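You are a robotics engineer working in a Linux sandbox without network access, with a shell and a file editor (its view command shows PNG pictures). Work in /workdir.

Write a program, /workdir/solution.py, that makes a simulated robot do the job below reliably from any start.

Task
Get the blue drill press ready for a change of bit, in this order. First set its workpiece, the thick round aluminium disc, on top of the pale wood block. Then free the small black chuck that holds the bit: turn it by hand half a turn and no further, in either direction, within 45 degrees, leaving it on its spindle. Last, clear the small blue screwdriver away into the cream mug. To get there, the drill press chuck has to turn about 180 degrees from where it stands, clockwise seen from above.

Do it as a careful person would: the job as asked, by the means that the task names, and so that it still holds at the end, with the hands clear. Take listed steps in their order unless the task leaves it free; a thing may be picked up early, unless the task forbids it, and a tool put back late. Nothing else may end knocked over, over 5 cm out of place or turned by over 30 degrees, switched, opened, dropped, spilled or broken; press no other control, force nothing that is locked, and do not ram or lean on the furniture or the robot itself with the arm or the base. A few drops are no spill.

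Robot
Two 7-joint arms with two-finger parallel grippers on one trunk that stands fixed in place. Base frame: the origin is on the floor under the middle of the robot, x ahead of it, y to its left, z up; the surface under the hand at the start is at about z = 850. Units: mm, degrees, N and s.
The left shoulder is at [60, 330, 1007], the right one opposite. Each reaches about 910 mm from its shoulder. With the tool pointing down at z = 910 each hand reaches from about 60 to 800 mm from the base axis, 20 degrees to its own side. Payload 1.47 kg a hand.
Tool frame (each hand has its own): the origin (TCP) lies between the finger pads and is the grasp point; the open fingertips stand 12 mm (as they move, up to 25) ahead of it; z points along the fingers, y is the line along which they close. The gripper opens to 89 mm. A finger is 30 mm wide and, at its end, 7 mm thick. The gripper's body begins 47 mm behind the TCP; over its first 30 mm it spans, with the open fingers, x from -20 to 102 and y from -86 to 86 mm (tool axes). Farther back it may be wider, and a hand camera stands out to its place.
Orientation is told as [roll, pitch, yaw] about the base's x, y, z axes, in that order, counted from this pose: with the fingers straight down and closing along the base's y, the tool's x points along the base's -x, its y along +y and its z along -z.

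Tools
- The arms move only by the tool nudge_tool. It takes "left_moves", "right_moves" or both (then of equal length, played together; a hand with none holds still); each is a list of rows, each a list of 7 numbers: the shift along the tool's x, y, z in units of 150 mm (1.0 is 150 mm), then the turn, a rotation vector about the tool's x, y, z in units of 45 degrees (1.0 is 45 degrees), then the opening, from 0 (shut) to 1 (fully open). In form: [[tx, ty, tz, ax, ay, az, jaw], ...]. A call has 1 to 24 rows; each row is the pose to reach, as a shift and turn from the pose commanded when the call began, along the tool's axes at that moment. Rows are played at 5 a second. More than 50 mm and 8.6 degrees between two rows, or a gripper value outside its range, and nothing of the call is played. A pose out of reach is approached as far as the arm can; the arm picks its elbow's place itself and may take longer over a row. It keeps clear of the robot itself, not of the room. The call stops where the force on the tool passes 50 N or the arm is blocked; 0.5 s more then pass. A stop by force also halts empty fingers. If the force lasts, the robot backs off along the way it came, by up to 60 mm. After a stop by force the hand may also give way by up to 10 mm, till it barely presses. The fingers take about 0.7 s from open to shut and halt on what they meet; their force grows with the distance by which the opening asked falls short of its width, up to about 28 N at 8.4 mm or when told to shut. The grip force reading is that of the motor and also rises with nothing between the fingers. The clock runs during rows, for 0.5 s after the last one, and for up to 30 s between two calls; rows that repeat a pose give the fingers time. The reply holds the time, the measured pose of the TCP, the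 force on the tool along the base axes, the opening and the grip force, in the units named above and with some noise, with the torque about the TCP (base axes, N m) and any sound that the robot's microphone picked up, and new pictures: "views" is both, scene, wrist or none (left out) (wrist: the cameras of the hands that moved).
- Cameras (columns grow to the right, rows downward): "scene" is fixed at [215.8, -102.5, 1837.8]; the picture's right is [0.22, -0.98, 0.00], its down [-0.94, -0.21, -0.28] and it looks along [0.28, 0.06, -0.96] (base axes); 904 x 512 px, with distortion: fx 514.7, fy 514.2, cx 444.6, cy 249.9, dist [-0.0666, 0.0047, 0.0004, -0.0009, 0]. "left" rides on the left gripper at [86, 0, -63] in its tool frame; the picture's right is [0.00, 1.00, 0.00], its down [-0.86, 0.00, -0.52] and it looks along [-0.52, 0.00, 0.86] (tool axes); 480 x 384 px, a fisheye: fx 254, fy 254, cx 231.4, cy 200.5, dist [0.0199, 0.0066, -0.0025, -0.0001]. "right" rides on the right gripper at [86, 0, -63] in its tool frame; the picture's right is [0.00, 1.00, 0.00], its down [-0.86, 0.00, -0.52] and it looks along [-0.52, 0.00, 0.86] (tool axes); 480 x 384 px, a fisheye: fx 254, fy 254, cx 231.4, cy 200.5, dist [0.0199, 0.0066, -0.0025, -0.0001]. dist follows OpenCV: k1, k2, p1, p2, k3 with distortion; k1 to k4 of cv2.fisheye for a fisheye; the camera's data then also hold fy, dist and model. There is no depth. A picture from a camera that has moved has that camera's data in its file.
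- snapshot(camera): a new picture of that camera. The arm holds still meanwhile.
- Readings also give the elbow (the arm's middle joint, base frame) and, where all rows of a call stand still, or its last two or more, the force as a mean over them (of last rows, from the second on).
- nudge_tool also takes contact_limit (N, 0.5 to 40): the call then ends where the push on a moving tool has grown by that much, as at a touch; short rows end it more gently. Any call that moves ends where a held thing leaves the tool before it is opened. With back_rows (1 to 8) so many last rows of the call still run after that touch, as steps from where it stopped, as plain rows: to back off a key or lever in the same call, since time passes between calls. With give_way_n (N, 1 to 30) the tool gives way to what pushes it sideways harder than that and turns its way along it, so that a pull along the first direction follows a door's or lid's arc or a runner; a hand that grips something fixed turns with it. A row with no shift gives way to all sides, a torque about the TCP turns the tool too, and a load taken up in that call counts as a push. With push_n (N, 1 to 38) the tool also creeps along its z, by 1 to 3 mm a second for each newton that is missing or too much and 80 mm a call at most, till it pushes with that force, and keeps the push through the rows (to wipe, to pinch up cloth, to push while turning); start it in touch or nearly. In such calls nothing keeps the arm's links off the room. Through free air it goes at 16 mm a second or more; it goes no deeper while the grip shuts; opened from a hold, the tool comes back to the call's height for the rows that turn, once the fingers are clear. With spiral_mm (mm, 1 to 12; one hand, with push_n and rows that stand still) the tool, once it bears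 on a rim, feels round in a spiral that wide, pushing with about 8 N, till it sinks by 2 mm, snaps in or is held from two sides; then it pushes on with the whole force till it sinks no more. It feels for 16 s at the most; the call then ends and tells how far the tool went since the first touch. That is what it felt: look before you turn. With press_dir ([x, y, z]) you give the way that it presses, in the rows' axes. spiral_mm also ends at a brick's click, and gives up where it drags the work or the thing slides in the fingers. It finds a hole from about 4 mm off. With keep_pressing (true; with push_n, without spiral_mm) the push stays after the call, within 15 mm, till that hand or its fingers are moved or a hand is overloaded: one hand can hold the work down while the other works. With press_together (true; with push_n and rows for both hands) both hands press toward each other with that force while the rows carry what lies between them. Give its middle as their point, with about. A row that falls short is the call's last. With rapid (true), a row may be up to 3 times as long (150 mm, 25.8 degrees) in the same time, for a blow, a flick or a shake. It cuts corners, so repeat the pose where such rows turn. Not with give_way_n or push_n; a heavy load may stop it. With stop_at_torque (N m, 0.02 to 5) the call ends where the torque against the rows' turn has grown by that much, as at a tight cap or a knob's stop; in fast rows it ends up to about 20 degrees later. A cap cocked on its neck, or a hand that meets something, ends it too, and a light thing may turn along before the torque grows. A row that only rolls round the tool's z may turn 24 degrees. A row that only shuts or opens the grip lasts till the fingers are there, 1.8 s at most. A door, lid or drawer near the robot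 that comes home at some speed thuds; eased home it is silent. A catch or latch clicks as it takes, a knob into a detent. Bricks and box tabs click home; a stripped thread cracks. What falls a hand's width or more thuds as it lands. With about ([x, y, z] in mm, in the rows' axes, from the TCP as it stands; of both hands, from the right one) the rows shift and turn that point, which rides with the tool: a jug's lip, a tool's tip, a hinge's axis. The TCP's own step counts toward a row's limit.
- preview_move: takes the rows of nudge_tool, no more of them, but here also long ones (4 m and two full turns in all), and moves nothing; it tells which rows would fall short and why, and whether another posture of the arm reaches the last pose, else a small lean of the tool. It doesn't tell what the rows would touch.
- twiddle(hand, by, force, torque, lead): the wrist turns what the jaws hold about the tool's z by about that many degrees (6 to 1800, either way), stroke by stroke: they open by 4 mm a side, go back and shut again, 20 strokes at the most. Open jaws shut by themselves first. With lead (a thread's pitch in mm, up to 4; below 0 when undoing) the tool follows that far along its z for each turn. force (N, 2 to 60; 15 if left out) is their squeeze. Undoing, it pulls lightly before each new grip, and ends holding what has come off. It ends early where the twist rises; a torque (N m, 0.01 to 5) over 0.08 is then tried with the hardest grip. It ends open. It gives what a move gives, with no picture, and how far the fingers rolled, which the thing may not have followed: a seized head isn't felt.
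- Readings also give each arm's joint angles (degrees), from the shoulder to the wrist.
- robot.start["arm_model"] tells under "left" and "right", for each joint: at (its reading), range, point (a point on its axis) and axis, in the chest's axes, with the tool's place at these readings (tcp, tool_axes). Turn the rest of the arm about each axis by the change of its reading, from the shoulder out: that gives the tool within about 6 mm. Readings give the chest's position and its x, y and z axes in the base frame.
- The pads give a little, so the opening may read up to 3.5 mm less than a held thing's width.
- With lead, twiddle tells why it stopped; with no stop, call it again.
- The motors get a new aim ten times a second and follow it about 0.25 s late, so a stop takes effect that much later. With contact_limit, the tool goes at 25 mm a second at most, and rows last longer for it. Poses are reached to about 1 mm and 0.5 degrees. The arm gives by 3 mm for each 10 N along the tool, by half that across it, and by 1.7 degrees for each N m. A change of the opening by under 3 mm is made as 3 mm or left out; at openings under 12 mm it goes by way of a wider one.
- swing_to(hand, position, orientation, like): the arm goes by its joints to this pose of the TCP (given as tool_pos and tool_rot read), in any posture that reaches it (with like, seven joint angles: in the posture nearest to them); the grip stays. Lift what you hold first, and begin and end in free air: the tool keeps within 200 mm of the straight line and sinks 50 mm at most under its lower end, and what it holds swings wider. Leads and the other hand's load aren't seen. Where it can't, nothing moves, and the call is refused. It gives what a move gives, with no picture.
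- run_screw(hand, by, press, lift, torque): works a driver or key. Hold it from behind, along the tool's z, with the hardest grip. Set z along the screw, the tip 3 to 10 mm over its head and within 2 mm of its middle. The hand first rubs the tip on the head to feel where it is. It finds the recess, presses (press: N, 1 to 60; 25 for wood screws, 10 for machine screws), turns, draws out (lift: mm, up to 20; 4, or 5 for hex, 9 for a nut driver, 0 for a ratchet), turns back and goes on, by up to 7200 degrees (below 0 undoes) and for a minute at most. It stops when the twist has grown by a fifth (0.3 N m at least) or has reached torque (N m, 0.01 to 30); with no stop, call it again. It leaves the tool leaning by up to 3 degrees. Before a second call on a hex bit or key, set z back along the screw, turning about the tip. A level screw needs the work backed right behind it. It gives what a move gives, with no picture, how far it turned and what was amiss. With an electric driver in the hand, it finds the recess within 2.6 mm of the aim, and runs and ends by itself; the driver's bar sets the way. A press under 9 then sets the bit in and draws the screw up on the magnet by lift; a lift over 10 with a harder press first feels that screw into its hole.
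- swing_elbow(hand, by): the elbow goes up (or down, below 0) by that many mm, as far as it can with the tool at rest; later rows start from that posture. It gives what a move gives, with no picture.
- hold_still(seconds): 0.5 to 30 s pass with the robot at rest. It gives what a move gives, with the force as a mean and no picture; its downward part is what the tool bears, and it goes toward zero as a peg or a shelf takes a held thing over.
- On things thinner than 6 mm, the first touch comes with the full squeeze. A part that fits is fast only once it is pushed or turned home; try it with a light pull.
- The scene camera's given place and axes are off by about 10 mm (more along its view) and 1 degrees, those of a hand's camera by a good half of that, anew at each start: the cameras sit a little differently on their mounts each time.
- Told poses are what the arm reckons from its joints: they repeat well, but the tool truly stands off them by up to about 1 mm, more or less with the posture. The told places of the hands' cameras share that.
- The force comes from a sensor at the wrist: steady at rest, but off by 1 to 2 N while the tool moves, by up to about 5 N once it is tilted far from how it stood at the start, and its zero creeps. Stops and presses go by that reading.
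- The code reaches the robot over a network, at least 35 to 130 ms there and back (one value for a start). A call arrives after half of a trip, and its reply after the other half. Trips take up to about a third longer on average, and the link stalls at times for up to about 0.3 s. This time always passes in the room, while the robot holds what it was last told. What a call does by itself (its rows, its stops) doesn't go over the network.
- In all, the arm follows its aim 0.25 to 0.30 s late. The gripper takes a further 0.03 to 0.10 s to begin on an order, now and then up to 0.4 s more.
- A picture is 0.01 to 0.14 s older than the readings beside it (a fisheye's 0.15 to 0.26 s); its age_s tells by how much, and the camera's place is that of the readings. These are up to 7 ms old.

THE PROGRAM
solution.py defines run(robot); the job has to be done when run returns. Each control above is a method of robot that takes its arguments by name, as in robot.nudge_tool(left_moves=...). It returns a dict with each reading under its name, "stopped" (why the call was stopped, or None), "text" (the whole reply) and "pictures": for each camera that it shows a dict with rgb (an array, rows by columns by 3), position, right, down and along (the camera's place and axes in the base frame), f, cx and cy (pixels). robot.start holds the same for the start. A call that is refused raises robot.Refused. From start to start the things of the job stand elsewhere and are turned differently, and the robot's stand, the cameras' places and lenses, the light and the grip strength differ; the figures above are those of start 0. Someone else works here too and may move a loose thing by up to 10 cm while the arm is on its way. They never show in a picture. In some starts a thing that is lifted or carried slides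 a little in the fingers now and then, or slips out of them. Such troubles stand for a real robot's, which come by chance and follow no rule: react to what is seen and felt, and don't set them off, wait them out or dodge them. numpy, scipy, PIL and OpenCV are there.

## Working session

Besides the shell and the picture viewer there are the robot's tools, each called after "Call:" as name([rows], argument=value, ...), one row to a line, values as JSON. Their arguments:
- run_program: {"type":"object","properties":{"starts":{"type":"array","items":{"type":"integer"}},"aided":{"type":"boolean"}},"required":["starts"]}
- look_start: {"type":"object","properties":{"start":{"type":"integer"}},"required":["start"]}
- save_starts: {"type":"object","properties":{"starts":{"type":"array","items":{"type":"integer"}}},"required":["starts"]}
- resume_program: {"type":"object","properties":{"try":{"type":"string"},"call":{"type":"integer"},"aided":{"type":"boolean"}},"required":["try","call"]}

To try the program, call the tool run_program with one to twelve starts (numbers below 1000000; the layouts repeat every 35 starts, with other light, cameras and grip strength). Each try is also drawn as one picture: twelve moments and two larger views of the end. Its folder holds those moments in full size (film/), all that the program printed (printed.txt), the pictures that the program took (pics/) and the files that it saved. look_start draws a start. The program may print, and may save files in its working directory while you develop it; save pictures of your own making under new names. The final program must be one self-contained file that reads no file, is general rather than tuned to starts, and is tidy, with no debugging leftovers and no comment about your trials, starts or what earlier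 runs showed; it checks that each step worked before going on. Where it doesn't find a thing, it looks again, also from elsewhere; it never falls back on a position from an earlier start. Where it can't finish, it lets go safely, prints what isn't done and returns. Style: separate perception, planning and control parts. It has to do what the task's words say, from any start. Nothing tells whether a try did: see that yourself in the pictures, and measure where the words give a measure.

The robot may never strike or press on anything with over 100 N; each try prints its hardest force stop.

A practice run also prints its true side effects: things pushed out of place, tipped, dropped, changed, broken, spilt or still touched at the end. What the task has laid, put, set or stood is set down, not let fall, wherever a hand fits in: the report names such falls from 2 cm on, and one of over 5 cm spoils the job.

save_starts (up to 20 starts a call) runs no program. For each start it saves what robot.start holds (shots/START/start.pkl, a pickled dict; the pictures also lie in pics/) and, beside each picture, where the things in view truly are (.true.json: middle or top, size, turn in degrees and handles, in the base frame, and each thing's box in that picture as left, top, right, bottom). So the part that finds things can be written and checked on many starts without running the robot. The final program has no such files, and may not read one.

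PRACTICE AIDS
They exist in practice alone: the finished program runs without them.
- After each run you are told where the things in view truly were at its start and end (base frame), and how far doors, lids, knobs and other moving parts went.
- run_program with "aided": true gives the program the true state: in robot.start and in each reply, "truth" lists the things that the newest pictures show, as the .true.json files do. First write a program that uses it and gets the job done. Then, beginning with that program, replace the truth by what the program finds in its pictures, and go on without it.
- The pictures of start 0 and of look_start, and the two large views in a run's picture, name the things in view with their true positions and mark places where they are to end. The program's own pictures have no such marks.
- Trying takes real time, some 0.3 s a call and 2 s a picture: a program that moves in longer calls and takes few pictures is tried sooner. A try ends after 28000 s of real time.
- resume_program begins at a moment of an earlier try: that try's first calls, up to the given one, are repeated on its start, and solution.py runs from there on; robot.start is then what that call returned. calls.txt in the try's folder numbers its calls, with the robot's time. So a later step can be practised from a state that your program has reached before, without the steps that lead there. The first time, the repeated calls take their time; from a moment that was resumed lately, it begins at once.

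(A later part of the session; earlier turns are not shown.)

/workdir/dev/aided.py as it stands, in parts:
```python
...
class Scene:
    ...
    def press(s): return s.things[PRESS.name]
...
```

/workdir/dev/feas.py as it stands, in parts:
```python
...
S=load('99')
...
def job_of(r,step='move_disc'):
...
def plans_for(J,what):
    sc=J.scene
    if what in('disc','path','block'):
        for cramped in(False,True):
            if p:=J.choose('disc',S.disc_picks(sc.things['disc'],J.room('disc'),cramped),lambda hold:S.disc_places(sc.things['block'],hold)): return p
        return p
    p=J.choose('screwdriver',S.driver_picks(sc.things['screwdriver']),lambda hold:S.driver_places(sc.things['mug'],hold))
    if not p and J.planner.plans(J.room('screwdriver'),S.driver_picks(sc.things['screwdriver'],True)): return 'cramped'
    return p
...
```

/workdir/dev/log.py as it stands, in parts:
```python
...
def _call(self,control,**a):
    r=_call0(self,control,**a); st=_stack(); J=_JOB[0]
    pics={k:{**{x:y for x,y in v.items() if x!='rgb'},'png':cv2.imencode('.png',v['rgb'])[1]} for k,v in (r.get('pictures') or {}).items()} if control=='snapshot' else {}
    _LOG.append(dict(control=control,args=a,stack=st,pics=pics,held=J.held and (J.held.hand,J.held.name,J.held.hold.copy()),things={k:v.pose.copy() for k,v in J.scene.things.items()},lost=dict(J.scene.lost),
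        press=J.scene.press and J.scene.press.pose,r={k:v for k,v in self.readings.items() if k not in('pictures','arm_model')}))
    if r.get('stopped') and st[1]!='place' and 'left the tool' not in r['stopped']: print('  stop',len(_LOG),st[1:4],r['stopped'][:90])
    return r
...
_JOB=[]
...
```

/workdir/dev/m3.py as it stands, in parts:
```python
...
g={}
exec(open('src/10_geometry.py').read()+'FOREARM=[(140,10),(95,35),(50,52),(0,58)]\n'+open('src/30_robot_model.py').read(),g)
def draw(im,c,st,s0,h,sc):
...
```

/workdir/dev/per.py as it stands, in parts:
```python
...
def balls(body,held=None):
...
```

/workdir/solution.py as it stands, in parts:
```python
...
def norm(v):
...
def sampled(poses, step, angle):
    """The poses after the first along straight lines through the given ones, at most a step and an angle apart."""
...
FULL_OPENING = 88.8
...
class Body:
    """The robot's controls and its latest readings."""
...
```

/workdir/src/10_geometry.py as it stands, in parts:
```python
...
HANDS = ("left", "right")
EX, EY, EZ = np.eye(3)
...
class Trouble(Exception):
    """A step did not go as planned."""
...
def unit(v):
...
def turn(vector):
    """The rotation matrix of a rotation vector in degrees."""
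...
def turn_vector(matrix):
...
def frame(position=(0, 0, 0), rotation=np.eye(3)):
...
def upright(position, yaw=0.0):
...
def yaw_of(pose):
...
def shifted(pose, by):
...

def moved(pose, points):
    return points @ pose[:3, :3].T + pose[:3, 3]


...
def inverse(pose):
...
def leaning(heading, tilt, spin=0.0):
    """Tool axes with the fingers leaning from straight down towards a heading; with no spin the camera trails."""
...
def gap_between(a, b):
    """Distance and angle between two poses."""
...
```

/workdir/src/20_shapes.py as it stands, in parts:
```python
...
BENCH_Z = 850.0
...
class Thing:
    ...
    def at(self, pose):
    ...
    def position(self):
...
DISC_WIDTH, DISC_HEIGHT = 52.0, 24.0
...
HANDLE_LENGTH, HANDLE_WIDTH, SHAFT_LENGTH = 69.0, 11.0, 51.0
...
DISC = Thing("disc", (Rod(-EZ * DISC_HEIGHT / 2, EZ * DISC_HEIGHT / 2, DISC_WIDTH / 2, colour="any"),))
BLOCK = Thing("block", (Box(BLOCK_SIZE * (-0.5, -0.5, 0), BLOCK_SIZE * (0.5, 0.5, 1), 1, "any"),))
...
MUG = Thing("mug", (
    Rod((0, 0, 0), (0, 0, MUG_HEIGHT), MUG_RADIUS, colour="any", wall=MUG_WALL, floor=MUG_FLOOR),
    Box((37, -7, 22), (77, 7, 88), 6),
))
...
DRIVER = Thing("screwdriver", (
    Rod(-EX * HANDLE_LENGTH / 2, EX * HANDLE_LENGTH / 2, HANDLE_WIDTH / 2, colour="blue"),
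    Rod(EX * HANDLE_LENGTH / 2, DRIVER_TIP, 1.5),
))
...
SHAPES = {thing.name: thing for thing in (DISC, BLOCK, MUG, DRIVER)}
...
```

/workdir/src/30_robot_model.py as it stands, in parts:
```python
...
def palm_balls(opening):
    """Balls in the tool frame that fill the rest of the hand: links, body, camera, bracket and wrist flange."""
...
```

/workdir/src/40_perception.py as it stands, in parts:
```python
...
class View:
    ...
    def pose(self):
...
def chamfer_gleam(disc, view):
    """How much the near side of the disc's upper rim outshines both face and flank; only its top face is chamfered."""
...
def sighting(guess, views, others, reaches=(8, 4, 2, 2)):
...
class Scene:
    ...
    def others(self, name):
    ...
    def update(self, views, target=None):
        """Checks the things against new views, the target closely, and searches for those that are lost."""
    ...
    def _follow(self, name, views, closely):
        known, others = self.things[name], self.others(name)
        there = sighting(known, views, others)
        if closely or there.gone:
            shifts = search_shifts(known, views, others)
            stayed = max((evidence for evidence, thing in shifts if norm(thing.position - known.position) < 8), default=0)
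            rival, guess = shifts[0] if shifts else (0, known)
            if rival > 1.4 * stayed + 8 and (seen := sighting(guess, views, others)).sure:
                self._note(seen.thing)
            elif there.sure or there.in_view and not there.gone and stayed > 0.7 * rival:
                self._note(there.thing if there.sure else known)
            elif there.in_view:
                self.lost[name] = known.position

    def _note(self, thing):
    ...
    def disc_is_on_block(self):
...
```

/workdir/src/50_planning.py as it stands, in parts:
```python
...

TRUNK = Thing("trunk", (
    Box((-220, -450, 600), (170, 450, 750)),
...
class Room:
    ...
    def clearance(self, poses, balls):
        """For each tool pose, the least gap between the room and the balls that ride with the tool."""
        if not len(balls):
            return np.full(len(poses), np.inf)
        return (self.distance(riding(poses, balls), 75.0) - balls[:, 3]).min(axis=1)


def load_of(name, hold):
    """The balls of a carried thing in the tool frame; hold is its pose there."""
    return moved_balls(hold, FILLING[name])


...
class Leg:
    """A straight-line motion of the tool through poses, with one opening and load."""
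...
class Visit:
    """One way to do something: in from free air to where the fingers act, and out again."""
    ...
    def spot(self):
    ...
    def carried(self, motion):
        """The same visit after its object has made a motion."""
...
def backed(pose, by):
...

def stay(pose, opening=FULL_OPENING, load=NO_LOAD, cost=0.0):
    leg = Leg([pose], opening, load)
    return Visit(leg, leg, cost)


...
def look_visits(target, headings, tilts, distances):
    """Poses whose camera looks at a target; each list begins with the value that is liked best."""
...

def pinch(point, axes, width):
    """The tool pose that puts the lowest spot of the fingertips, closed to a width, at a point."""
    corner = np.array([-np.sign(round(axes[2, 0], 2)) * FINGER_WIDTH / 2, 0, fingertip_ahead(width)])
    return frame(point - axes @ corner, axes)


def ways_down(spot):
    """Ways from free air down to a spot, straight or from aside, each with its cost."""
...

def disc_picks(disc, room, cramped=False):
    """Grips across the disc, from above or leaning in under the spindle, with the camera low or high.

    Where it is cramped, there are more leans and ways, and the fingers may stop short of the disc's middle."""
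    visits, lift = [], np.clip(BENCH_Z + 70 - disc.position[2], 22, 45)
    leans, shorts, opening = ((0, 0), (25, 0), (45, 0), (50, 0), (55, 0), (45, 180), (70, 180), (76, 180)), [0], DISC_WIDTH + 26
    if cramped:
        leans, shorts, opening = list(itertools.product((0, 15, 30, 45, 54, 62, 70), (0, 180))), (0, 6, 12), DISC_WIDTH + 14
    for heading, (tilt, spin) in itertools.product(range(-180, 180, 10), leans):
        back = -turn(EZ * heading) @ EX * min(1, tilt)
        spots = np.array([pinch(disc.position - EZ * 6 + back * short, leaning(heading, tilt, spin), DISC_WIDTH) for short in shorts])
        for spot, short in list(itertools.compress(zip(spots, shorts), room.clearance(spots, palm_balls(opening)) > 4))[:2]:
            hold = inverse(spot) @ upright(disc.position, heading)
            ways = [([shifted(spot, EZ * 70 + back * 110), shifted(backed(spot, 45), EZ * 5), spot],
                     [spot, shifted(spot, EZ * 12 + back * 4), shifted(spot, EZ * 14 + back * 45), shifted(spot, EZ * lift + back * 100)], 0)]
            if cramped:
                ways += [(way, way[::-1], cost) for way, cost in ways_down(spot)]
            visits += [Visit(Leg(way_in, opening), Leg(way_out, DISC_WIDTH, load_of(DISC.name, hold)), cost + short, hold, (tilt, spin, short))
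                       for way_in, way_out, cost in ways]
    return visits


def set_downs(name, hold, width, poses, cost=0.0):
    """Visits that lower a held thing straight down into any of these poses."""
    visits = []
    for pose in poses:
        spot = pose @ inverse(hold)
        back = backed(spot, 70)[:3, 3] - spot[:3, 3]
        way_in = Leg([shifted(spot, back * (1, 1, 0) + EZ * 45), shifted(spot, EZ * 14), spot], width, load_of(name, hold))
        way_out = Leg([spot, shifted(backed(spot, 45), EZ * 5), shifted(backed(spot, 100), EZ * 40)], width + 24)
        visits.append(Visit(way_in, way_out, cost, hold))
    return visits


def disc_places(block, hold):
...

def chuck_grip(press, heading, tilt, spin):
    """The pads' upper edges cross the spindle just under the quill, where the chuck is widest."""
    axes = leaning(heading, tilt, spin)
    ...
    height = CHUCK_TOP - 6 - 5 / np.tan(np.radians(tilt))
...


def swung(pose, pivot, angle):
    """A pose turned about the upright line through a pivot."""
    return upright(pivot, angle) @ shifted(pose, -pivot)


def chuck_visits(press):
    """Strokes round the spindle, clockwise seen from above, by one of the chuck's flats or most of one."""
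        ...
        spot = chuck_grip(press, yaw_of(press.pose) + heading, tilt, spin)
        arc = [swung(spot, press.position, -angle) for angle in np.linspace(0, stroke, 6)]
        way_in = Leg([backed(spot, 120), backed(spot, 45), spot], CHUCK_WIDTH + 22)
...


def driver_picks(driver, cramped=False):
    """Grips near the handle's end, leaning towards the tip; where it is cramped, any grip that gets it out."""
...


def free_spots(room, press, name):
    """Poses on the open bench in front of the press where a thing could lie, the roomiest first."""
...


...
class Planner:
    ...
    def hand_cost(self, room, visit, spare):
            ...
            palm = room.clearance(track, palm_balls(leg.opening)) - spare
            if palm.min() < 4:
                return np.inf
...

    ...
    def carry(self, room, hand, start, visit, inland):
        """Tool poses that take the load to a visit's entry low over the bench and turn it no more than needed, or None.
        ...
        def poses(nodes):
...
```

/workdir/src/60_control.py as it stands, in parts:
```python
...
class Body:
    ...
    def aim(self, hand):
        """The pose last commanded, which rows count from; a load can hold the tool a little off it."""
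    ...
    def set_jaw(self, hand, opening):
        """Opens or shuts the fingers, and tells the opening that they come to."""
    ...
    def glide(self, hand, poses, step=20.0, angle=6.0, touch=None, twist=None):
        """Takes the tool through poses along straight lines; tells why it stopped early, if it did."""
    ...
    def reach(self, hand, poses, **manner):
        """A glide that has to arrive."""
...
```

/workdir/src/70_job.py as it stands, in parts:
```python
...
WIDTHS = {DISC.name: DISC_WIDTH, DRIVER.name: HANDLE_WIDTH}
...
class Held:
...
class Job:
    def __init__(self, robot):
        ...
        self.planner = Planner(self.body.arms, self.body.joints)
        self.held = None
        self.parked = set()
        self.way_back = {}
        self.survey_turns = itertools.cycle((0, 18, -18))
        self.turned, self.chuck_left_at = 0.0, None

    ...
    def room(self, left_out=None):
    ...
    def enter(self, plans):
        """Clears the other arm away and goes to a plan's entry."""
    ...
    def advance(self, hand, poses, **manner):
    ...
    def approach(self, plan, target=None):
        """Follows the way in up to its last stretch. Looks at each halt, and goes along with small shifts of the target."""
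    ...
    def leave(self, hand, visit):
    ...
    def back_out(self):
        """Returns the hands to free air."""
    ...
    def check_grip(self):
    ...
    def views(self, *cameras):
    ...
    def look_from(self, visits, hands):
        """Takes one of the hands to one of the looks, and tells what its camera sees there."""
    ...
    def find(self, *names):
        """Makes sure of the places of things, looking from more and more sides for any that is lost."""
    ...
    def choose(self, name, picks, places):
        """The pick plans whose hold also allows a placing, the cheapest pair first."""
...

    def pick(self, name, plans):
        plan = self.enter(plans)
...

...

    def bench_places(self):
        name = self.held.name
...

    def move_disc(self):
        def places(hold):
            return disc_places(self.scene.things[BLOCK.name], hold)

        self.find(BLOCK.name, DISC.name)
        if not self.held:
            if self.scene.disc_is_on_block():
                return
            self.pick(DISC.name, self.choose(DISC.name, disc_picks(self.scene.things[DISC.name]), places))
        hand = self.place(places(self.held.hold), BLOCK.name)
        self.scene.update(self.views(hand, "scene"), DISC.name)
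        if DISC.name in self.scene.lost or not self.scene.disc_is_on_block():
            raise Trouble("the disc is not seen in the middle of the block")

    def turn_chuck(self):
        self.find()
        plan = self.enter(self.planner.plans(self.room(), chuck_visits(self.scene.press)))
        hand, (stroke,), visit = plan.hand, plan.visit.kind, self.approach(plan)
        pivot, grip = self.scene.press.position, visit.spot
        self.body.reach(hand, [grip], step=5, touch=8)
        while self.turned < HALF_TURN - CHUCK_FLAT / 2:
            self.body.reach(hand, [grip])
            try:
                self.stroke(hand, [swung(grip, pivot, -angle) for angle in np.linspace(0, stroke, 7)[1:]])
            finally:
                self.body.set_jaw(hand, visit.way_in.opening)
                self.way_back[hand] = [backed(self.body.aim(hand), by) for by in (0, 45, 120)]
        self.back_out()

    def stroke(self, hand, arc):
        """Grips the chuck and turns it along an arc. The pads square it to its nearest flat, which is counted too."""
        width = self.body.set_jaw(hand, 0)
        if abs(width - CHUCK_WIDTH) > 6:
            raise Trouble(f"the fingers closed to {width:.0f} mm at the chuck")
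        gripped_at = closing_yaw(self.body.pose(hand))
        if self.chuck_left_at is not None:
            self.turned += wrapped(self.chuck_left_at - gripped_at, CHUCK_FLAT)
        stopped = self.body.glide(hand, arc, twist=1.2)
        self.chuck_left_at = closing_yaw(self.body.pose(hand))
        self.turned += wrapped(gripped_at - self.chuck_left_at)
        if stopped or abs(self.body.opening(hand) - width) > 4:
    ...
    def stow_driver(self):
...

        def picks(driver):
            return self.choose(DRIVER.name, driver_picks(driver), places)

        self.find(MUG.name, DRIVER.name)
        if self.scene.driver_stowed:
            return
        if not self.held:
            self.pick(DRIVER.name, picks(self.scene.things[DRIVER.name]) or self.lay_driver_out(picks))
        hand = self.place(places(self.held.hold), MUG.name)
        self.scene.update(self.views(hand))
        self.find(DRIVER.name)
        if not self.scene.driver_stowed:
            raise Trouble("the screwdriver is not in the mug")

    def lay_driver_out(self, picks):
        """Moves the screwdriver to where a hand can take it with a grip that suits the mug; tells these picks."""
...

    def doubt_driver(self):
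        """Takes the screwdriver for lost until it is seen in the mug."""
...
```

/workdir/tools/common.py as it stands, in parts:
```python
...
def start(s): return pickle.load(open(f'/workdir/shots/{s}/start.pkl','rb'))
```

View /workdir/out/a.png

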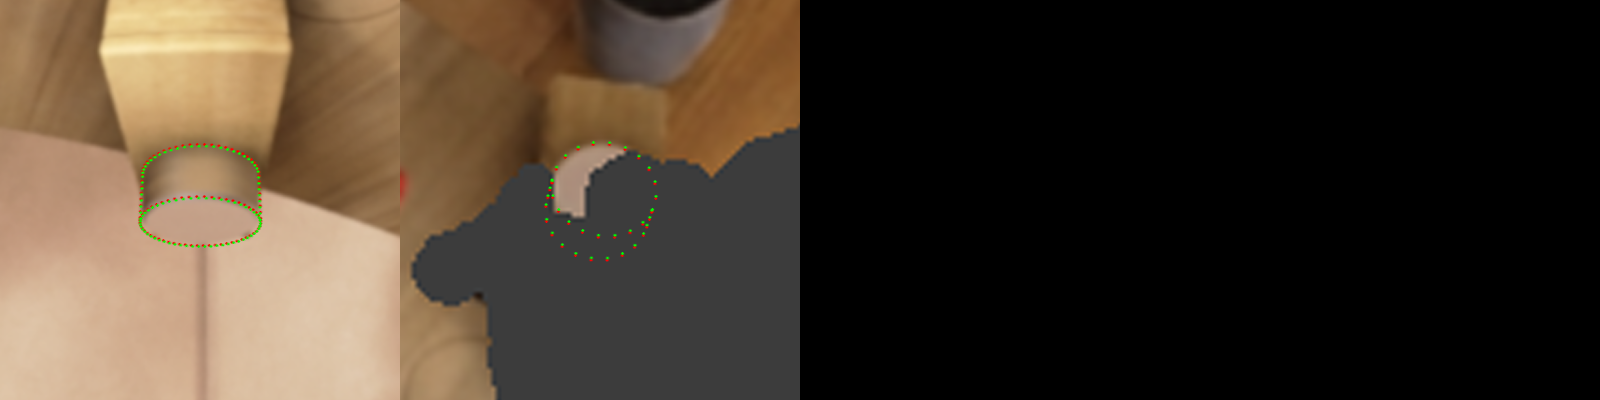

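```bash
cd /workdir; export OMP_NUM_THREADS=1; cp -r src out/src_before_turnover; python3 - <<'EOF'
p='src/10_geometry.py'; s=open(p).read()
s=s.replace('''def moved(pose, points):''','''def swung(pose, pivot, vector):
    """A pose turned about a pivot by a rotation vector."""
    return frame(pivot, turn(vector)) @ shifted(pose, -pivot)


def moved(pose, points):''')
open(p,'w').write(s)

p='src/50_planning.py'; s=open(p).read()
s=s.replace('''def swung(pose, pivot, angle):
    """A pose turned about the upright line through a pivot."""
    return upright(pivot, angle) @ shifted(pose, -pivot)


''','').replace("swung(spot, press.position, -angle)","swung(spot, press.position, -EZ * angle)")
s=s.replace('''def stay(pose''','''def retreat(spot):
    return [spot, shifted(backed(spot, 45), EZ * 5), shifted(backed(spot, 100), EZ * 40)]


def stay(pose''')
s=s.replace('''        way_out = Leg([spot, shifted(backed(spot, 45), EZ * 5), shifted(backed(spot, 100), EZ * 40)], width + 24)
        visits.append(Visit(way_in, way_out, cost, hold))
''','''        visits.append(Visit(way_in, Leg(retreat(spot), width + 24), cost, hold))
''')
s=s.replace('''def chuck_grip(''','''def disc_turnovers(disc):
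    """Grips that roll the disc onto its rim, take it anew there without leaving it, and roll it onto its other face."""
    visits, centre, rise = [], disc.position, EZ * (DISC_WIDTH - DISC_HEIGHT) / 2
    for heading, lean, sense in itertools.product(range(-180, 180, 10), (-25, -15, -5), (-45, 45)):
        first, last = (pinch(centre - EZ * 6, leaning(heading, lean + side), DISC_WIDTH) for side in (-sense, sense))
        quarter = turn_vector(last[:3, :3] @ first[:3, :3].T)
        up, down = ([grip] + [shifted(swung(grip, centre, way * share), rise + EZ * lift)
                              for share, lift in ((0, 10), (1 / 3, 10), (2 / 3, 10), (1, 10), (1, 0))]
                    for grip, way in ((first, quarter), (last, -quarter)))
        way_out = Leg(up + down[::-1] + retreat(last)[1:], DISC_WIDTH + 10)
        visits.append(Visit(Leg(retreat(first)[::-1], DISC_WIDTH + 26), way_out, 0.0, inverse(first) @ upright(centre, heading)))
    return visits


def chuck_grip(''')
s=s.replace('''def pinch(point''','''def close_looks(place):
    """Sets of near looks at a place, from all round."""
    return [look_visits(place, heading + np.array([0, 15, -15]), (0, 10, -10), (230, 260)) for heading in (0, 100, -100, 50, -50, 180)]


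def pinch(point''')
open(p,'w').write(s)

p='src/70_job.py'; s=open(p).read()
s=s.replace("swung(grip, pivot, -angle)","swung(grip, pivot, -EZ * angle)")
old=s[s.index("    def pick(self, name, plans):"):s.index("    def bench_places(self):")]
new='''    def take(self, name, picks, places):
        """Picks a thing up with a grip that suits its placing; if there is none, it is laid out in the open first."""
        def suitable(thing, cramped=False):
            return self.choose(name, picks(thing, self.room(name), cramped), places)

        plans = suitable(self.scene.things[name]) or suitable(self.scene.things[name], cramped=True)
        if not plans:
            self.pick(name, self.planner.plans(self.room(name), picks(self.scene.things[name], self.room(name), cramped=True)))
            self.lay_out(suitable)
            plans = suitable(self.scene.things[name])
        self.pick(name, plans)

    def lay_out(self, suitable):
        """Lays what is held on the bench, in a pose for which there are suitable picks."""
        tried = []
        for plan in self.planner.plans(self.room(), self.bench_places(), [self.held.hand]):
            lying = plan.visit.spot @ self.held.hold
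            if len(tried) < 12 and all(np.greater(gap_between(lying, pose), (80, 40)).any() for pose in tried):
                tried.append(lying)
                if suitable(SHAPES[self.held.name].at(lying)):
                    self.place([plan.visit])
                    return
        raise Trouble("no free spot to change the grip")

    def pick(self, name, plans):
        plan = self.enter(plans)
        visit = self.approach(plan, name)
        self.grip(plan, name, visit.spot, visit.spot @ visit.hold)
        self.leave(plan.hand, visit)

    def grip(self, plan, name, spot, lying):
        """Goes the last stretch to a spot and shuts the fingers on a thing that lies in the given pose."""
        try:
            self.body.reach(plan.hand, [spot], step=5, touch=8)
            width = self.body.set_jaw(plan.hand, 0)
            if not -5 < width - WIDTHS[name] < 3:
                raise Trouble(f"the fingers closed to {width:.0f} mm at the {name}")
        except Trouble:
            self.body.set_jaw(plan.hand, plan.visit.way_in.opening)
            self.planner.shunned[plan.hand].append(plan.first)
            self.scene.lost[name] = lying[:3, 3]
            raise
        self.held = Held(plan.hand, name, inverse(self.body.pose(plan.hand)) @ lying)
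        del self.scene.things[name]

    def place(self, visits, target=None):
        """Carries what is held to a visit and sets it down there."""
        hand = self.held.hand
        visit = self.approach(self.carry(visits), target)
        self.set_down(visit.spot, visit.way_out.opening, target)
        if target == MUG.name:
            self.doubt_driver()
        self.leave(hand, visit.carried(frame(self.body.pose(hand)[:3, 3] - visit.spot[:3, 3])))
        return hand

    def set_down(self, spot, opening, support=None):
        """Lowers what is held towards a spot until it touches, and lets go."""
        held = self.held
        touched = self.body.glide(held.hand, [shifted(spot, -EZ * 12)], step=1.5, touch=4)
        self.check_grip()
        if not touched:
            if support:
                self.scene.lost[support] = self.scene.things[support].position
            raise Trouble(f"the {held.name} found no support")
        self.scene.things[held.name], self.held = SHAPES[held.name].at(spot @ held.hold), None
        self.body.set_jaw(held.hand, opening)

'''
s=s.replace(old,new)
old=s[s.index("    def move_disc(self):"):s.index("    def turn_chuck(self):")]
new='''    def move_disc(self):
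        def places(hold):
            return disc_places(self.scene.things[BLOCK.name], hold)

        self.find(BLOCK.name, DISC.name)
        if not self.held and not self.scene.disc_is_on_block():
            self.take(DISC.name, disc_picks, places)
        if self.held:
            self.check_disc(self.place(places(self.held.hold), BLOCK.name))
        if DISC.name in self.fallen and self.disc_is_face_down():
            self.check_disc(self.turn_disc_over())
        self.fallen.discard(DISC.name)

    def check_disc(self, hand):
        self.scene.update(self.views(hand, "scene"), DISC.name)
        if DISC.name in self.scene.lost or not self.scene.disc_is_on_block():
            raise Trouble("the disc is not seen in the middle of the block")

    def disc_is_face_down(self):
        """Looks for the gleam of the chamfer from several sides."""
        disc, dull = self.scene.things[DISC.name], 0
        for visits in close_looks(disc.position):
            try:
                view, = self.look_from(visits, HANDS)
            except Trouble:
                continue
            if (seen := sighting(disc, [view], self.scene.others(DISC.name))).sure:
                if chamfer_gleam(seen.thing, view) > 0.1:
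                    return False
                dull += 1
            if dull == 3:
                break
        return dull > 1

    def turn_disc_over(self):
        plan = self.enter(self.planner.plans(self.room(DISC.name), disc_turnovers(self.scene.things[DISC.name])))
        hand, way = plan.hand, self.approach(plan, DISC.name).way_out
        try:
            for roll in (way.poses[:6], way.poses[6:12]):
                self.grip(plan, DISC.name, roll[0], self.scene.things[DISC.name].pose)
                self.advance(hand, roll[1:-1], step=10, angle=5)
                self.set_down(roll[-1], way.opening)
        finally:
            self.way_back[hand] = retreat(self.body.aim(hand))
        self.scene.things[DISC.name] = DISC.at(upright(self.scene.things[DISC.name].position))
        self.back_out()
        return hand

'''
s=s.replace(old,new)
old=s[s.index("        def picks(driver):"):s.index("    def doubt_driver(self):")]
new='''        self.find(MUG.name, DRIVER.name)
        if self.scene.driver_stowed:
            return
        if not self.held:
            self.take(DRIVER.name, driver_picks, places)
        hand = self.place(places(self.held.hold), MUG.name)
        self.scene.update(self.views(hand))
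        self.find(DRIVER.name)
        if not self.scene.driver_stowed:
            raise Trouble("the screwdriver is not in the mug")

'''
s=s.replace(old,new)
s=s.replace("        self.parked = set()\n","        self.parked, self.fallen = set(), set()\n")
s=s.replace("""            self.held = None
            self.scene.lost[held.name] =""","""            self.held = None
            self.fallen.add(held.name)
            self.scene.lost[held.name] =""")
open(p,'w').write(s)

p='src/50_planning.py'; s=open(p).read()
old=s[s.index("def driver_picks("):s.index("def free_spots(")]
print(old)
EOF
```

```text
def driver_picks(driver, cramped=False):
    """Grips near the handle's end, leaning towards the tip; where it is cramped, any grip that gets it out."""
    visits = []
    leans, spots = (0, 15, 30, 45), (-22, -12)
    if cramped:
        leans, spots = (-45, -30, -15, 0, 15, 30, 45, 60), (-22, -5, 10, 25)
    for lean, spin, along in itertools.product(leans, (0, 180), spots):
        point = moved(driver.pose, EX * (along + (6 if lean == 0 else 0))) - EZ * (HANDLE_WIDTH / 2 - 1.2)
        spot = pinch(point, leaning(yaw_of(driver.pose), lean, spin), HANDLE_WIDTH)
        hold = inverse(spot) @ driver.pose
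        for way, cost in ways_down(spot):
            cost += abs(lean - 20) / 30 + (along + 22) / 40
            visits.append(Visit(Leg(way, HANDLE_WIDTH + (12 if cramped else 18)),
                                Leg(way[::-1], HANDLE_WIDTH, load_of(DRIVER.name, hold)), cost, hold, (lean, spin, along)))
    return visits
```

```bash
cd /workdir; export OMP_NUM_THREADS=1; python3 - <<'EOF'
p='src/50_planning.py'; s=open(p).read()
old=s[s.index("def disc_picks("):s.index("def set_downs(")]
new='''def disc_grip(tilt, spin=0, short=0):
    """A tool pose in the frame of a disc that lies flat; the fingers may stop short of its middle."""
    return pinch(-EZ * 6 - EX * short, leaning(0, tilt, spin), DISC_WIDTH)


def disc_frames(disc):
    """The frames that suit the disc as it lies, flat or on its rim: z along its axis and y level."""
    if abs(disc.pose[2, 2]) > 0.5:
        return [upright(disc.position, heading) for heading in range(-180, 180, 10)]
    heading = np.degrees(np.arctan2(disc.pose[1, 2], disc.pose[0, 2]))
    return [swung(upright(disc.position, heading + about), disc.position, turn(EZ * heading) @ EY * over)
            for about in (0, 180) for over in (-90, 90)]


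def disc_picks(disc, room, cramped=False):
    """Grips across the disc, from above or leaning in under the spindle, with the camera low or high.

    Where it is cramped, there are more leans and more ways to them, and shallower grips."""
    visits, lift = [], np.clip(BENCH_Z + 70 - disc.position[2], 22, 45)
    leans, shorts, opening = ((0, 0), (25, 0), (45, 0), (50, 0), (55, 0), (45, 180), (70, 180), (76, 180)), [0], DISC_WIDTH + 26
    if cramped:
        leans, shorts, opening = itertools.product((0, 15, 30, 45, 54, 62, 70), (0, 180)), (0, 6, 12), DISC_WIDTH + 14
    for (tilt, spin), lying in itertools.product(leans, disc_frames(disc)):
        spots = lying @ np.array([disc_grip(tilt, spin, short) for short in shorts])
        back = -unit(spots[0, :3, 2] * (1, 1, 0)) * min(1, tilt)
        for spot, short in list(itertools.compress(zip(spots, shorts), room.admits(spots, opening)))[:2]:
            hold = inverse(spot) @ lying
            ways = [([shifted(spot, EZ * 70 + back * 110), shifted(backed(spot, 45), EZ * 5), spot],
                     [shifted(spot, EZ * up + back * out) for up, out in ((0, 0), (12, 4), (14, 45), (lift, 100))], 0)]
            if cramped:
                ways += [(way, way[::-1], cost) for way, cost in ways_down(spot)]
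            visits += [Visit(Leg(way_in, opening), Leg(way_out, DISC_WIDTH, load_of(DISC.name, hold)), cost + short, hold,
                             (tilt, spin, short)) for way_in, way_out, cost in ways]
    return visits


'''
s=s.replace(old,new)
old=s[s.index("def disc_turnovers("):s.index("def chuck_grip(")]
new='''def disc_turnovers(disc):
    """Grips that roll the disc onto its rim, take it anew there without leaving it, and roll it onto its other face."""
    visits, rise = [], (DISC_WIDTH - DISC_HEIGHT) / 2
    for lying, lean, sense in itertools.product(disc_frames(disc), (-25, -15, -5), (-45, 45)):
        first, last = lying @ disc_grip(lean - sense), lying @ disc_grip(lean + sense)
        quarter = turn_vector(last[:3, :3] @ first[:3, :3].T)
        up, down = ([shifted(swung(grip, disc.position, way * share), EZ * lift) for share, lift in
                     ((0, 0), (0, rise + 10), (1 / 3, rise + 10), (2 / 3, rise + 10), (1, rise + 10), (1, rise))]
                    for grip, way in ((first, quarter), (last, -quarter)))
        visits.append(Visit(Leg(retreat(first)[::-1], DISC_WIDTH + 26), Leg(up + down[::-1] + retreat(last)[1:], DISC_WIDTH + 10),
                            kind=(inverse(first) @ lying, inverse(last) @ lying)))
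    return visits


'''
s=s.replace(old,new)
old=s[s.index("def driver_picks("):s.index("def free_spots(")]
new='''def driver_picks(driver, room, cramped=False):
    """Grips near the handle's end, leaning towards the tip; where it is cramped, any grip that gets it out."""
    visits, leans, spots, opening = [], (0, 15, 30, 45), (-22, -12), HANDLE_WIDTH + 18
    if cramped:
        leans, spots, opening = (-45, -30, -15, 0, 15, 30, 45, 60), (-22, -5, 10, 25), HANDLE_WIDTH + 12
    for lean, spin, along in itertools.product(leans, (0, 180), spots):
        point = moved(driver.pose, EX * (along + (6 if lean == 0 else 0))) - EZ * (HANDLE_WIDTH / 2 - 1.2)
        spot = pinch(point, leaning(yaw_of(driver.pose), lean, spin), HANDLE_WIDTH)
        if room.admits(spot[None], opening)[0]:
            hold = inverse(spot) @ driver.pose
            visits += [Visit(Leg(way, opening), Leg(way[::-1], HANDLE_WIDTH, load_of(DRIVER.name, hold)),
                             cost + abs(lean - 20) / 30 + (along + 22) / 40, hold, (lean, spin, along))
                       for way, cost in ways_down(spot)]
    return visits


'''
s=s.replace(old,new)
s=s.replace('''- balls[:, 3]).min(axis=1)


def load_of''','''- balls[:, 3]).min(axis=1)

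    def admits(self, poses, opening):
        return self.clearance(poses, palm_balls(opening)) > PALM_GAP


def load_of''')
s=s.replace("if palm.min() < 4:","if palm.min() < PALM_GAP:")
s=s.replace("TRUNK = Thing(","PALM_GAP = 4.0\nTRUNK = Thing(")
open(p,'w').write(s)

p='src/70_job.py'; s=open(p).read()
s=s.replace("""            for roll in (way.poses[:6], way.poses[6:12]):
                self.grip(plan, DISC.name, roll[0], self.scene.things[DISC.name].pose)
""","""            for roll, hold in zip((way.poses[:6], way.poses[6:12]), plan.visit.kind):
                self.grip(plan, DISC.name, roll[0], roll[0] @ hold)
""").replace("""        self.scene.things[DISC.name] = DISC.at(upright(self.scene.things[DISC.name].position))
""","")
open(p,'w').write(s)

p='src/40_perception.py'; s=open(p).read()
s=s.replace("""            if rival > 1.4 * stayed + 8 and (seen := sighting(guess, views, others)).sure:
                self._note(seen.thing)
""","""            seen = sighting(guess, views, others) if rival > 1.4 * stayed + 8 else there
            if seen.sure and (not there.sure or seen.match > there.match + 0.08):
                self._note(seen.thing)
""")
open(p,'w').write(s)
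p='dev/feas.py'; s=open(p).read()
s=s.replace("S.driver_picks(sc.things['screwdriver'])","S.driver_picks(sc.things['screwdriver'],J.room('screwdriver'))").replace("S.driver_picks(sc.things['screwdriver'],True)","S.driver_picks(sc.things['screwdriver'],J.room('screwdriver'),True)")
open(p,'w').write(s)
EOF
cat > dev/k9.py <<'EOF'
from feas import *
for r in sys.argv[1:]:
    r=os.path.basename(r); J=job_of(r,'turn_chuck'); sc=J.scene; t=time.time(); D=sc.things['disc']
    p=J.planner.plans(J.room('disc'),S.disc_turnovers(D)); t=time.time()-t
    looks=[len(J.planner.plans(J.room(),v,spare=15))>0 for v in S.close_looks(D.position)]
    print(r,D.position[:2],len(p),p and (p[0].hand,round(p[0].cost,1),round(np.degrees(np.arccos(-p[0].visit.spot[2,2])))),f'{t:.0f}s',sum(looks),flush=True)
EOF
(timeout 570 python3 dev/k9.py runs/013* runs/015_start{1,8,9,10,21,25,27} > out/1.txt 2>&1 & timeout 570 python3 dev/k9.py runs/014* > out/2.txt 2>&1; wait); cat out/1.txt out/2.txt
```

```text
013_start32 [ 490. -181.] 486 ('right', np.float64(2.7), 40) 3s 6
013_start33 [ 465. -300.] 357 ('right', np.float64(2.8), 40) 2s 6
013_start34 [ 584. -143.] 236 ('right', np.float64(3.4), 50) 2s 6
015_start1 [ 629. -262.] 0 [] 1s 5
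015_start8 [ 589. -291.] 43 ('right', np.float64(5.5), 20) 1s 6
015_start9 [ 340. -184.] 324 ('right', np.float64(2.8), 40) 3s 6
015_start10 [ 565. -204.] 0 [] 1s 6
015_start21 [ 332. -268.] 285 ('right', np.float64(2.8), 40) 2s 6
015_start25 [ 554. -270.] 548 ('right', np.float64(2.7), 40) 2s 6
015_start27 [ 647. -234.] 0 [] 1s 4
014_start35 [ 406. -130.] 428 ('right', np.float64(2.8), 40) 3s 6
014_start36 [ 625. -260.] 0 [] 1s 5
014_start37 [ 436. -196.] 374 ('right', np.float64(2.7), 40) 2s 6
014_start38 [ 446. -336.] 246 ('right', np.float64(3.4), 30) 2s 6
014_start39 [ 553. -290.] 417 ('right', np.float64(2.9), 40) 2s 6
014_start40 [ 682. -276.] 0 [] 1s 4
014_start41 [ 427. -197.] 134 ('right', np.float64(3.6), 40) 1s 6
014_start42 [ 350. -337.] 228 ('right', np.float64(2.8), 40) 2s 6
014_start43 [ 587. -290.] 26 ('right', np.float64(5.4), 60) 1s 6
014_start44 [ 340. -184.] 323 ('right', np.float64(2.8), 40) 2s 6
014_start45 [ 566. -205.] 0 [] 1s 6
014_start46 [ 448. -116.] 341 ('right', np.float64(3.3), 30) 2s 6
```

```bash
cd /workdir; export OMP_NUM_THREADS=1; python3 - <<'EOF'
p='src/70_job.py'; s=open(p).read()
old=s[s.index("    def move_disc(self):"):s.index("    def check_disc(self")]
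new='''    def move_disc(self):
        """Sets the disc on the block; after a fall, it also sees to it that the disc lies the right way up."""
        self.set_disc_on_block()
        while DISC.name in self.fallen and self.turnovers < 4 and self.disc_is_face_down():
            self.turnovers += 1
            self.turn_disc_over()
            self.set_disc_on_block()
        self.fallen.discard(DISC.name)

    def set_disc_on_block(self):
        def places(hold):
            return disc_places(self.scene.things[BLOCK.name], hold)

        self.find(BLOCK.name, DISC.name)
        if not self.held:
            if self.scene.disc_is_on_block():
                return
            self.take(DISC.name, disc_picks, places)
        hand = self.place(places(self.held.hold), BLOCK.name)
        self.scene.update(self.views(hand, "scene"), DISC.name)
        if DISC.name in self.scene.lost or not self.scene.disc_is_on_block():
            raise Trouble("the disc is not seen in the middle of the block")

'''
s=s.replace(old,new)
s=s.replace(s[s.index("    def check_disc(self"):s.index("    def disc_is_face_down(self")],"")
old=s[s.index("    def turn_disc_over(self):"):s.index("    def turn_chuck(self")]
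new='''    def turn_disc_over(self):
        def turnovers(disc):
            return self.planner.plans(self.room(DISC.name), disc_turnovers(disc))

        if not turnovers(self.scene.things[DISC.name]):
            self.take(DISC.name, disc_picks, functools.partial(self.bench_places, DISC.name))
            self.lay_out(turnovers)
        plan = self.enter(turnovers(self.scene.things[DISC.name]))
        hand, way = plan.hand, self.approach(plan, DISC.name).way_out
        try:
            for roll, hold in zip((way.poses[:6], way.poses[6:12]), plan.visit.kind):
                self.grip(plan, DISC.name, roll[0], roll[0] @ hold)
                self.advance(hand, roll[1:-1], step=10, angle=5)
                self.set_down(roll[-1], way.opening)
        finally:
            self.way_back[hand] = retreat(self.body.aim(hand))
        self.back_out()
        self.scene.update(self.views(hand, "scene"), DISC.name)

'''
s=s.replace(old,new)
s=s.replace("""    def bench_places(self):
        name = self.held.name
        return set_downs(name, self.held.hold, WIDTHS[name], free_spots(self.room(), self.scene.press, name)[:400])
""","""    def bench_places(self, name, hold):
        return set_downs(name, hold, WIDTHS[name], free_spots(self.room(name), self.scene.press, name)[:400])
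""").replace("self.bench_places()","self.bench_places(self.held.name, self.held.hold)")
s=s.replace("self.turned, self.chuck_left_at = 0.0, None","self.turnovers, self.turned, self.chuck_left_at = 0, 0.0, None")
open(p,'w').write(s)
EOF
cat > dev/fault.py <<'EOF'

# ---------------- development only: self-made faults ----------------
_R=[]
def _rng(self):
    if not _R: _R.append(np.random.default_rng(int(abs(sum(_JOB[0].body.robot.start['left_joint angles']))*1000)+_SEED))
    return _R[0]
_gleam0=chamfer_gleam
def chamfer_gleam(d,v):
    g=_gleam0(d,v); print(f'  gleam {g:.2f}'); return g
if 'flip' in _MODE:
    _fd0=Job.disc_is_face_down; _md0=Job.move_disc
    def disc_is_face_down(self):
        r=_fd0(self); print('  face down',r); return r or self.turnovers==0
    def move_disc(self):
        if self.turnovers==0: self.fallen.add('disc')
        _md0(self)
    Job.disc_is_face_down,Job.move_disc=disc_is_face_down,move_disc
if 'short' in _MODE:
    _dp0=disc_picks
    def disc_picks(d,room,cramped=False):
        v=[v for v in _dp0(d,room,True) if v.kind[2]==12 and v.kind[0]>50] ; return v
    _dg0=disc_grip
    def disc_grip(tilt,spin=0,short=0): return _dg0(tilt,spin,12)
    def disc_picks(d,room,cramped=False): return [v for v in _dp0(d,room,True) if v.kind[0]>50]
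_DROPS={n:_MODE.split().count('drop_'+n) for n in('disc','screwdriver')}
_glide0=Body.glide; _ODO={}
def glide(self,hand,poses,step=20.0,angle=6.0,touch=None,twist=None):
    J=_JOB[0]; h=J.held
    if h and h.hand==hand and _DROPS[h.name] and step>2:
        if h.name not in _ODO: _ODO[h.name]=_rng(self).uniform(5,330 if h.name=='disc' else 400)
        P=sampled([self.aim(hand),*poses],step,angle); prev=self.aim(hand)
        for i,p in enumerate(P):
            _ODO[h.name]-=norm(p[:3,3]-prev[:3,3]); prev=p
            if _ODO[h.name]<0:
                _glide0(self,hand,P[:i+1],step+1,angle+1); del _ODO[h.name]; _DROPS[h.name]-=1
                print('  FAULT drop',h.name,len(_LOG),((self.pose(hand)@h.hold)[:3,3]-J.scene.press.position).round())
                k=_rng(self).normal(0,1,6)*(.06,.06,.06,.08,.08,.08); w=(WIDTHS[h.name]+5)/FULL_OPENING
                self._call('nudge_tool',**{hand+'_moves':[[*(k*.5).tolist(),w],[*k.tolist(),w],[*k.tolist(),w],[*k.tolist(),w]]})
                self._call('nudge_tool',**{hand+'_moves':[[0]*7]*2}); self.aims[hand]=self.pose(hand)
                return 'left the tool'
    return _glide0(self,hand,poses,step,angle,touch,twist)
Body.glide=glide
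if 'stop' in _MODE:
    Job.turn_chuck=Job.stow_driver=Job.review=lambda self:None
if 'nodisc' in _MODE:
    Job.move_disc=Job.turn_chuck=lambda self:None
EOF
cat > dev/build.sh <<'EOF'
cd /workdir
case $1 in
 log) cat src/*.py dev/log.py > solution.py;;
 fault) (cat src/*.py dev/log.py; echo "_MODE='$2'; _SEED=${3:-0}"; cat dev/fault.py) > solution.py;;
 final) cat src/*.py > solution.py;;
esac
python3 -m py_compile solution.py && wc -l solution.py
EOF
sed -i "s/st\[1\]!='place'/st[1]!='set_down'/" dev/log.py; bash dev/build.sh fault "flip stop"
```

```text
2069 solution.py
```

Call:
run_program(starts=[32,45,8])

```text
start 32: the program ran to its end; ended at 262 s after 160 calls; force stops 0; side effects: none; picture: runs/016_start32/film.png
truly, at the start (base frame, mm): aluminium paperweight middle [790.0, -130.0, 897.0], turned 90.0 degrees; wood block middle [491.0, -180.0, 871.0], turned -174.0 degrees; drill press chuck middle [790.0, -130.0, 1002.0], turned to 0.0 degrees (shut 0.0, open 360.0); trimmer screwdriver middle [495.0, 83.0, 856.0], turned -172.0 degrees; mug middle [628.0, 194.0, 897.0], turned 79.0 degrees; drill press power switch middle [739.0, -130.0, 1142.0], turned to -24.0 degrees (shut -24.0, open 24.0); drill press feed handle middle [752.0, -159.0, 1060.0], slid to -0.0 (shut 0.0, open 52.0); pliers middle [507.0, 232.0, 858.0], turned 95.0 degrees
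truly, at the end (base frame, mm): aluminium paperweight middle [493.0, -186.0, 905.0], turned 76.0 degrees; wood block middle [491.0, -180.0, 871.0], turned -174.0 degrees; drill press chuck middle [790.0, -130.0, 1002.0], turned to 0.0 degrees (shut 0.0, open 360.0); trimmer screwdriver middle [495.0, 83.0, 856.0], turned -172.0 degrees; mug middle [628.0, 194.0, 897.0], turned 79.0 degrees
truly, parts that move: drill press chuck turns from 0 (shut) to 360 (open) degrees: 0 at the start, 0 to 0 on the way, 0 at the end; drill press power switch turns from -24 (shut) to 24 (open) degrees: -24 at the start, -24 to -24 on the way, -24 at the end; drill press feed handle slides from 0 (shut) to 52 (open) mm: -0 at the start, -0 to -0 on the way, -0 at the end; hot air stand heat knob turns from 65 (shut) to 205 (open) degrees: 65 at the start, 65 to 65 on the way, 65 at the end; hot air stand power switch turns from -24 (shut) to 24 (open) degrees: -24 at the start, -24 to -24 on the way, -24 at the end
  stop 75 ['glide', 'set_down', 'place'] stopped in row 13 (right hand): the force on the tool changed by as much as was asked; the
  gleam 0.68
  face down False
  stop 100 ['glide', 'set_down', 'turn_disc_over'] stopped in row 9 (right hand): the force on the tool changed by as much as was asked; the 
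  stop 105 ['glide', 'set_down', 'turn_disc_over'] stopped in row 19 (right hand): the force on the tool changed by as much as was asked; the
  gleam 0.03
  gleam 0.01
  gleam 0.01
  face down True
  stop 144 ['glide', 'set_down', 'turn_disc_over'] stopped in row 11 (right hand): the force on the tool changed by as much as was asked; the
  stop 149 ['glide', 'set_down', 'turn_disc_over'] stopped in row 20 (right hand): the force on the tool changed by as much as was asked; the
  gleam 0.63
  face down False
Done.
calls 160 cpu 29 turned 0

start 45: the program ran to its end; ended at 465 s after 287 calls; force stops 0; side effects: none; picture: runs/016_start45/film.png
truly, at the start (base frame, mm): aluminium paperweight middle [690.0, -30.0, 897.0], turned 90.0 degrees; wood block middle [565.0, -206.0, 871.0], turned 128.0 degrees; drill press chuck middle [690.0, -30.0, 1002.0], turned to 0.0 degrees (shut 0.0, open 360.0); trimmer screwdriver middle [503.0, 29.0, 856.0], turned 55.0 degrees; mug middle [561.0, 312.0, 897.0], turned 167.0 degrees; drill press power switch middle [638.0, -30.0, 1142.0], turned to -24.0 degrees (shut -24.0, open 24.0); drill press feed handle middle [652.0, -60.0, 1060.0], slid to -0.0 (shut 0.0, open 52.0); pliers middle [408.0, 332.0, 858.0], turned 95.0 degrees; jack adapter middle [579.0, 195.0, 854.0], turned 127.0 degrees; wire offcut middle [451.0, 430.0, 852.0], turned -105.0 degrees
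truly, at the end (base frame, mm): aluminium paperweight middle [567.0, -206.0, 905.0], turned 82.0 degrees; wood block middle [565.0, -206.0, 871.0], turned 128.0 degrees; drill press chuck middle [690.0, -30.0, 1002.0], turned to 0.0 degrees (shut 0.0, open 360.0); trimmer screwdriver middle [503.0, 29.0, 856.0], turned 55.0 degrees; mug middle [561.0, 312.0, 897.0], turned 167.0 degrees; duster middle [402.0, 803.0, 851.0], its own corners [[470.0, 728.0, 851.0], [464.0, 876.0, 852.0], [337.0, 875.0, 851.0], [343.0, 727.0, 851.0]], 100% lying open
truly, parts that move: drill press chuck turns from 0 (shut) to 360 (open) degrees: 0 at the start, 0 to 0 on the way, 0 at the end; drill press power switch turns from -24 (shut) to 24 (open) degrees: -24 at the start, -24 to -24 on the way, -24 at the end; drill press feed handle slides from 0 (shut) to 52 (open) mm: -0 at the start, -0 to -0 on the way, -0 at the end; hot air stand heat knob turns from 65 (shut) to 205 (open) degrees: 65 at the start, 65 to 65 on the way, 65 at the end; hot air stand power switch turns from -24 (shut) to 24 (open) degrees: -24 at the start, -24 to -24 on the way, -24 at the end
  stop 73 ['glide', 'set_down', 'place'] stopped in row 13 (right hand): the force on the tool changed by as much as was asked; the
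  gleam 0.59
  face down False
  stop 106 ['glide', 'set_down', 'place'] stopped in row 13 (right hand): the force on the tool changed by as much as was asked; the
  stop 125 ['glide', 'set_down', 'turn_disc_over'] stopped in row 11 (left hand): the force on the tool changed by as much as was asked; the 
  stop 130 ['glide', 'set_down', 'turn_disc_over'] stopped in row 20 (left hand): the force on the tool changed by as much as was asked; the 
  moved 150 disc [-31. -54.   0.]
move_disc: the disc has moved
  stop 173 ['glide', 'set_down', 'place'] stopped in row 12 (right hand): the force on the tool changed by as much as was asked; the
  gleam 0.03
  gleam 0.02
  gleam 0.02
  face down True
  stop 220 ['glide', 'set_down', 'place'] stopped in row 13 (right hand): the force on the tool changed by as much as was asked; the
  stop 239 ['glide', 'set_down', 'turn_disc_over'] stopped in row 11 (left hand): the force on the tool changed by as much as was asked; the 
  stop 244 ['glide', 'set_down', 'turn_disc_over'] stopped in row 18 (left hand): the force on the tool changed by as much as was asked; the 
  stop 276 ['glide', 'set_down', 'place'] stopped in row 13 (right hand): the force on the tool changed by as much as was asked; the
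  gleam 0.59
  face down False
Done.
calls 287 cpu 81 turned 0

start 8: the program ran to its end; ended at 261 s after 161 calls; force stops 0; side effects: none; picture: runs/016_start8/film.png
truly, at the start (base frame, mm): aluminium paperweight middle [740.0, -80.0, 897.0], turned 90.0 degrees; wood block middle [589.0, -291.0, 871.0], turned -19.0 degrees; drill press chuck middle [740.0, -80.0, 1002.0], turned to 0.0 degrees (shut 0.0, open 360.0); trimmer screwdriver middle [428.0, -73.0, 856.0], turned -63.0 degrees; mug middle [603.0, 252.0, 897.0], turned 90.0 degrees; drill press power switch middle [688.0, -80.0, 1142.0], turned to -24.0 degrees (shut -24.0, open 24.0); pliers middle [457.0, 282.0, 858.0], turned 95.0 degrees; drill press feed handle middle [702.0, -109.0, 1060.0], slid to -0.0 (shut 0.0, open 52.0); jack adapter middle [629.0, 145.0, 854.0], turned 127.0 degrees; wire offcut middle [501.0, 381.0, 852.0], turned -105.0 degrees
truly, at the end (base frame, mm): aluminium paperweight middle [591.0, -294.0, 905.0], turned 63.0 degrees; wood block middle [589.0, -291.0, 871.0], turned -19.0 degrees; drill press chuck middle [740.0, -80.0, 1002.0], turned to 0.0 degrees (shut 0.0, open 360.0); trimmer screwdriver middle [428.0, -73.0, 856.0], turned -63.0 degrees; mug middle [603.0, 252.0, 897.0], turned 90.0 degrees; duster middle [451.0, 753.0, 851.0], its own corners [[520.0, 678.0, 851.0], [514.0, 826.0, 852.0], [386.0, 825.0, 851.0], [393.0, 677.0, 851.0]], 100% lying open
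truly, parts that move: drill press chuck turns from 0 (shut) to 360 (open) degrees: 0 at the start, 0 to 0 on the way, 0 at the end; drill press power switch turns from -24 (shut) to 24 (open) degrees: -24 at the start, -24 to -24 on the way, -24 at the end; drill press feed handle slides from 0 (shut) to 52 (open) mm: -0 at the start, -0 to -0 on the way, -0 at the end; hot air stand heat knob turns from 65 (shut) to 205 (open) degrees: 65 at the start, 65 to 65 on the way, 65 at the end; hot air stand power switch turns from -24 (shut) to 24 (open) degrees: -24 at the start, -24 to -24 on the way, -24 at the end; top pedestal drawer slides from 0 (shut) to 455 (open) mm: 0 at the start, 0 to 0 on the way, 0 at the end
  stop 73 ['glide', 'set_down', 'place'] stopped in row 13 (right hand): the force on the tool changed by as much as was asked; the
  gleam 0.40
  face down False
  stop 100 ['glide', 'set_down', 'turn_disc_over'] stopped in row 8 (right hand): the force on the tool changed by as much as was asked; the 
  stop 105 ['glide', 'set_down', 'turn_disc_over'] stopped in row 19 (right hand): the force on the tool changed by as much as was asked; the
  gleam 0.02
  gleam 0.00
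  gleam 0.02
  face down True
  stop 143 ['glide', 'set_down', 'turn_disc_over'] stopped in row 8 (right hand): the force on the tool changed by as much as was asked; the 
  stop 148 ['glide', 'set_down', 'turn_disc_over'] stopped in row 21 (right hand): the force on the tool changed by as much as was asked; the
  gleam 0.45
  face down False
Done.
calls 161 cpu 22 turned 0
```

```bash
cd /workdir; sed -i "s/if r.get('stopped') and st\[1\]!='set_down'/if r.get('stopped') and 'set_down' not in st[:3]/" dev/log.py; bash dev/build.sh fault "drop_disc drop_disc stop"
```

```text
2069 solution.py
```

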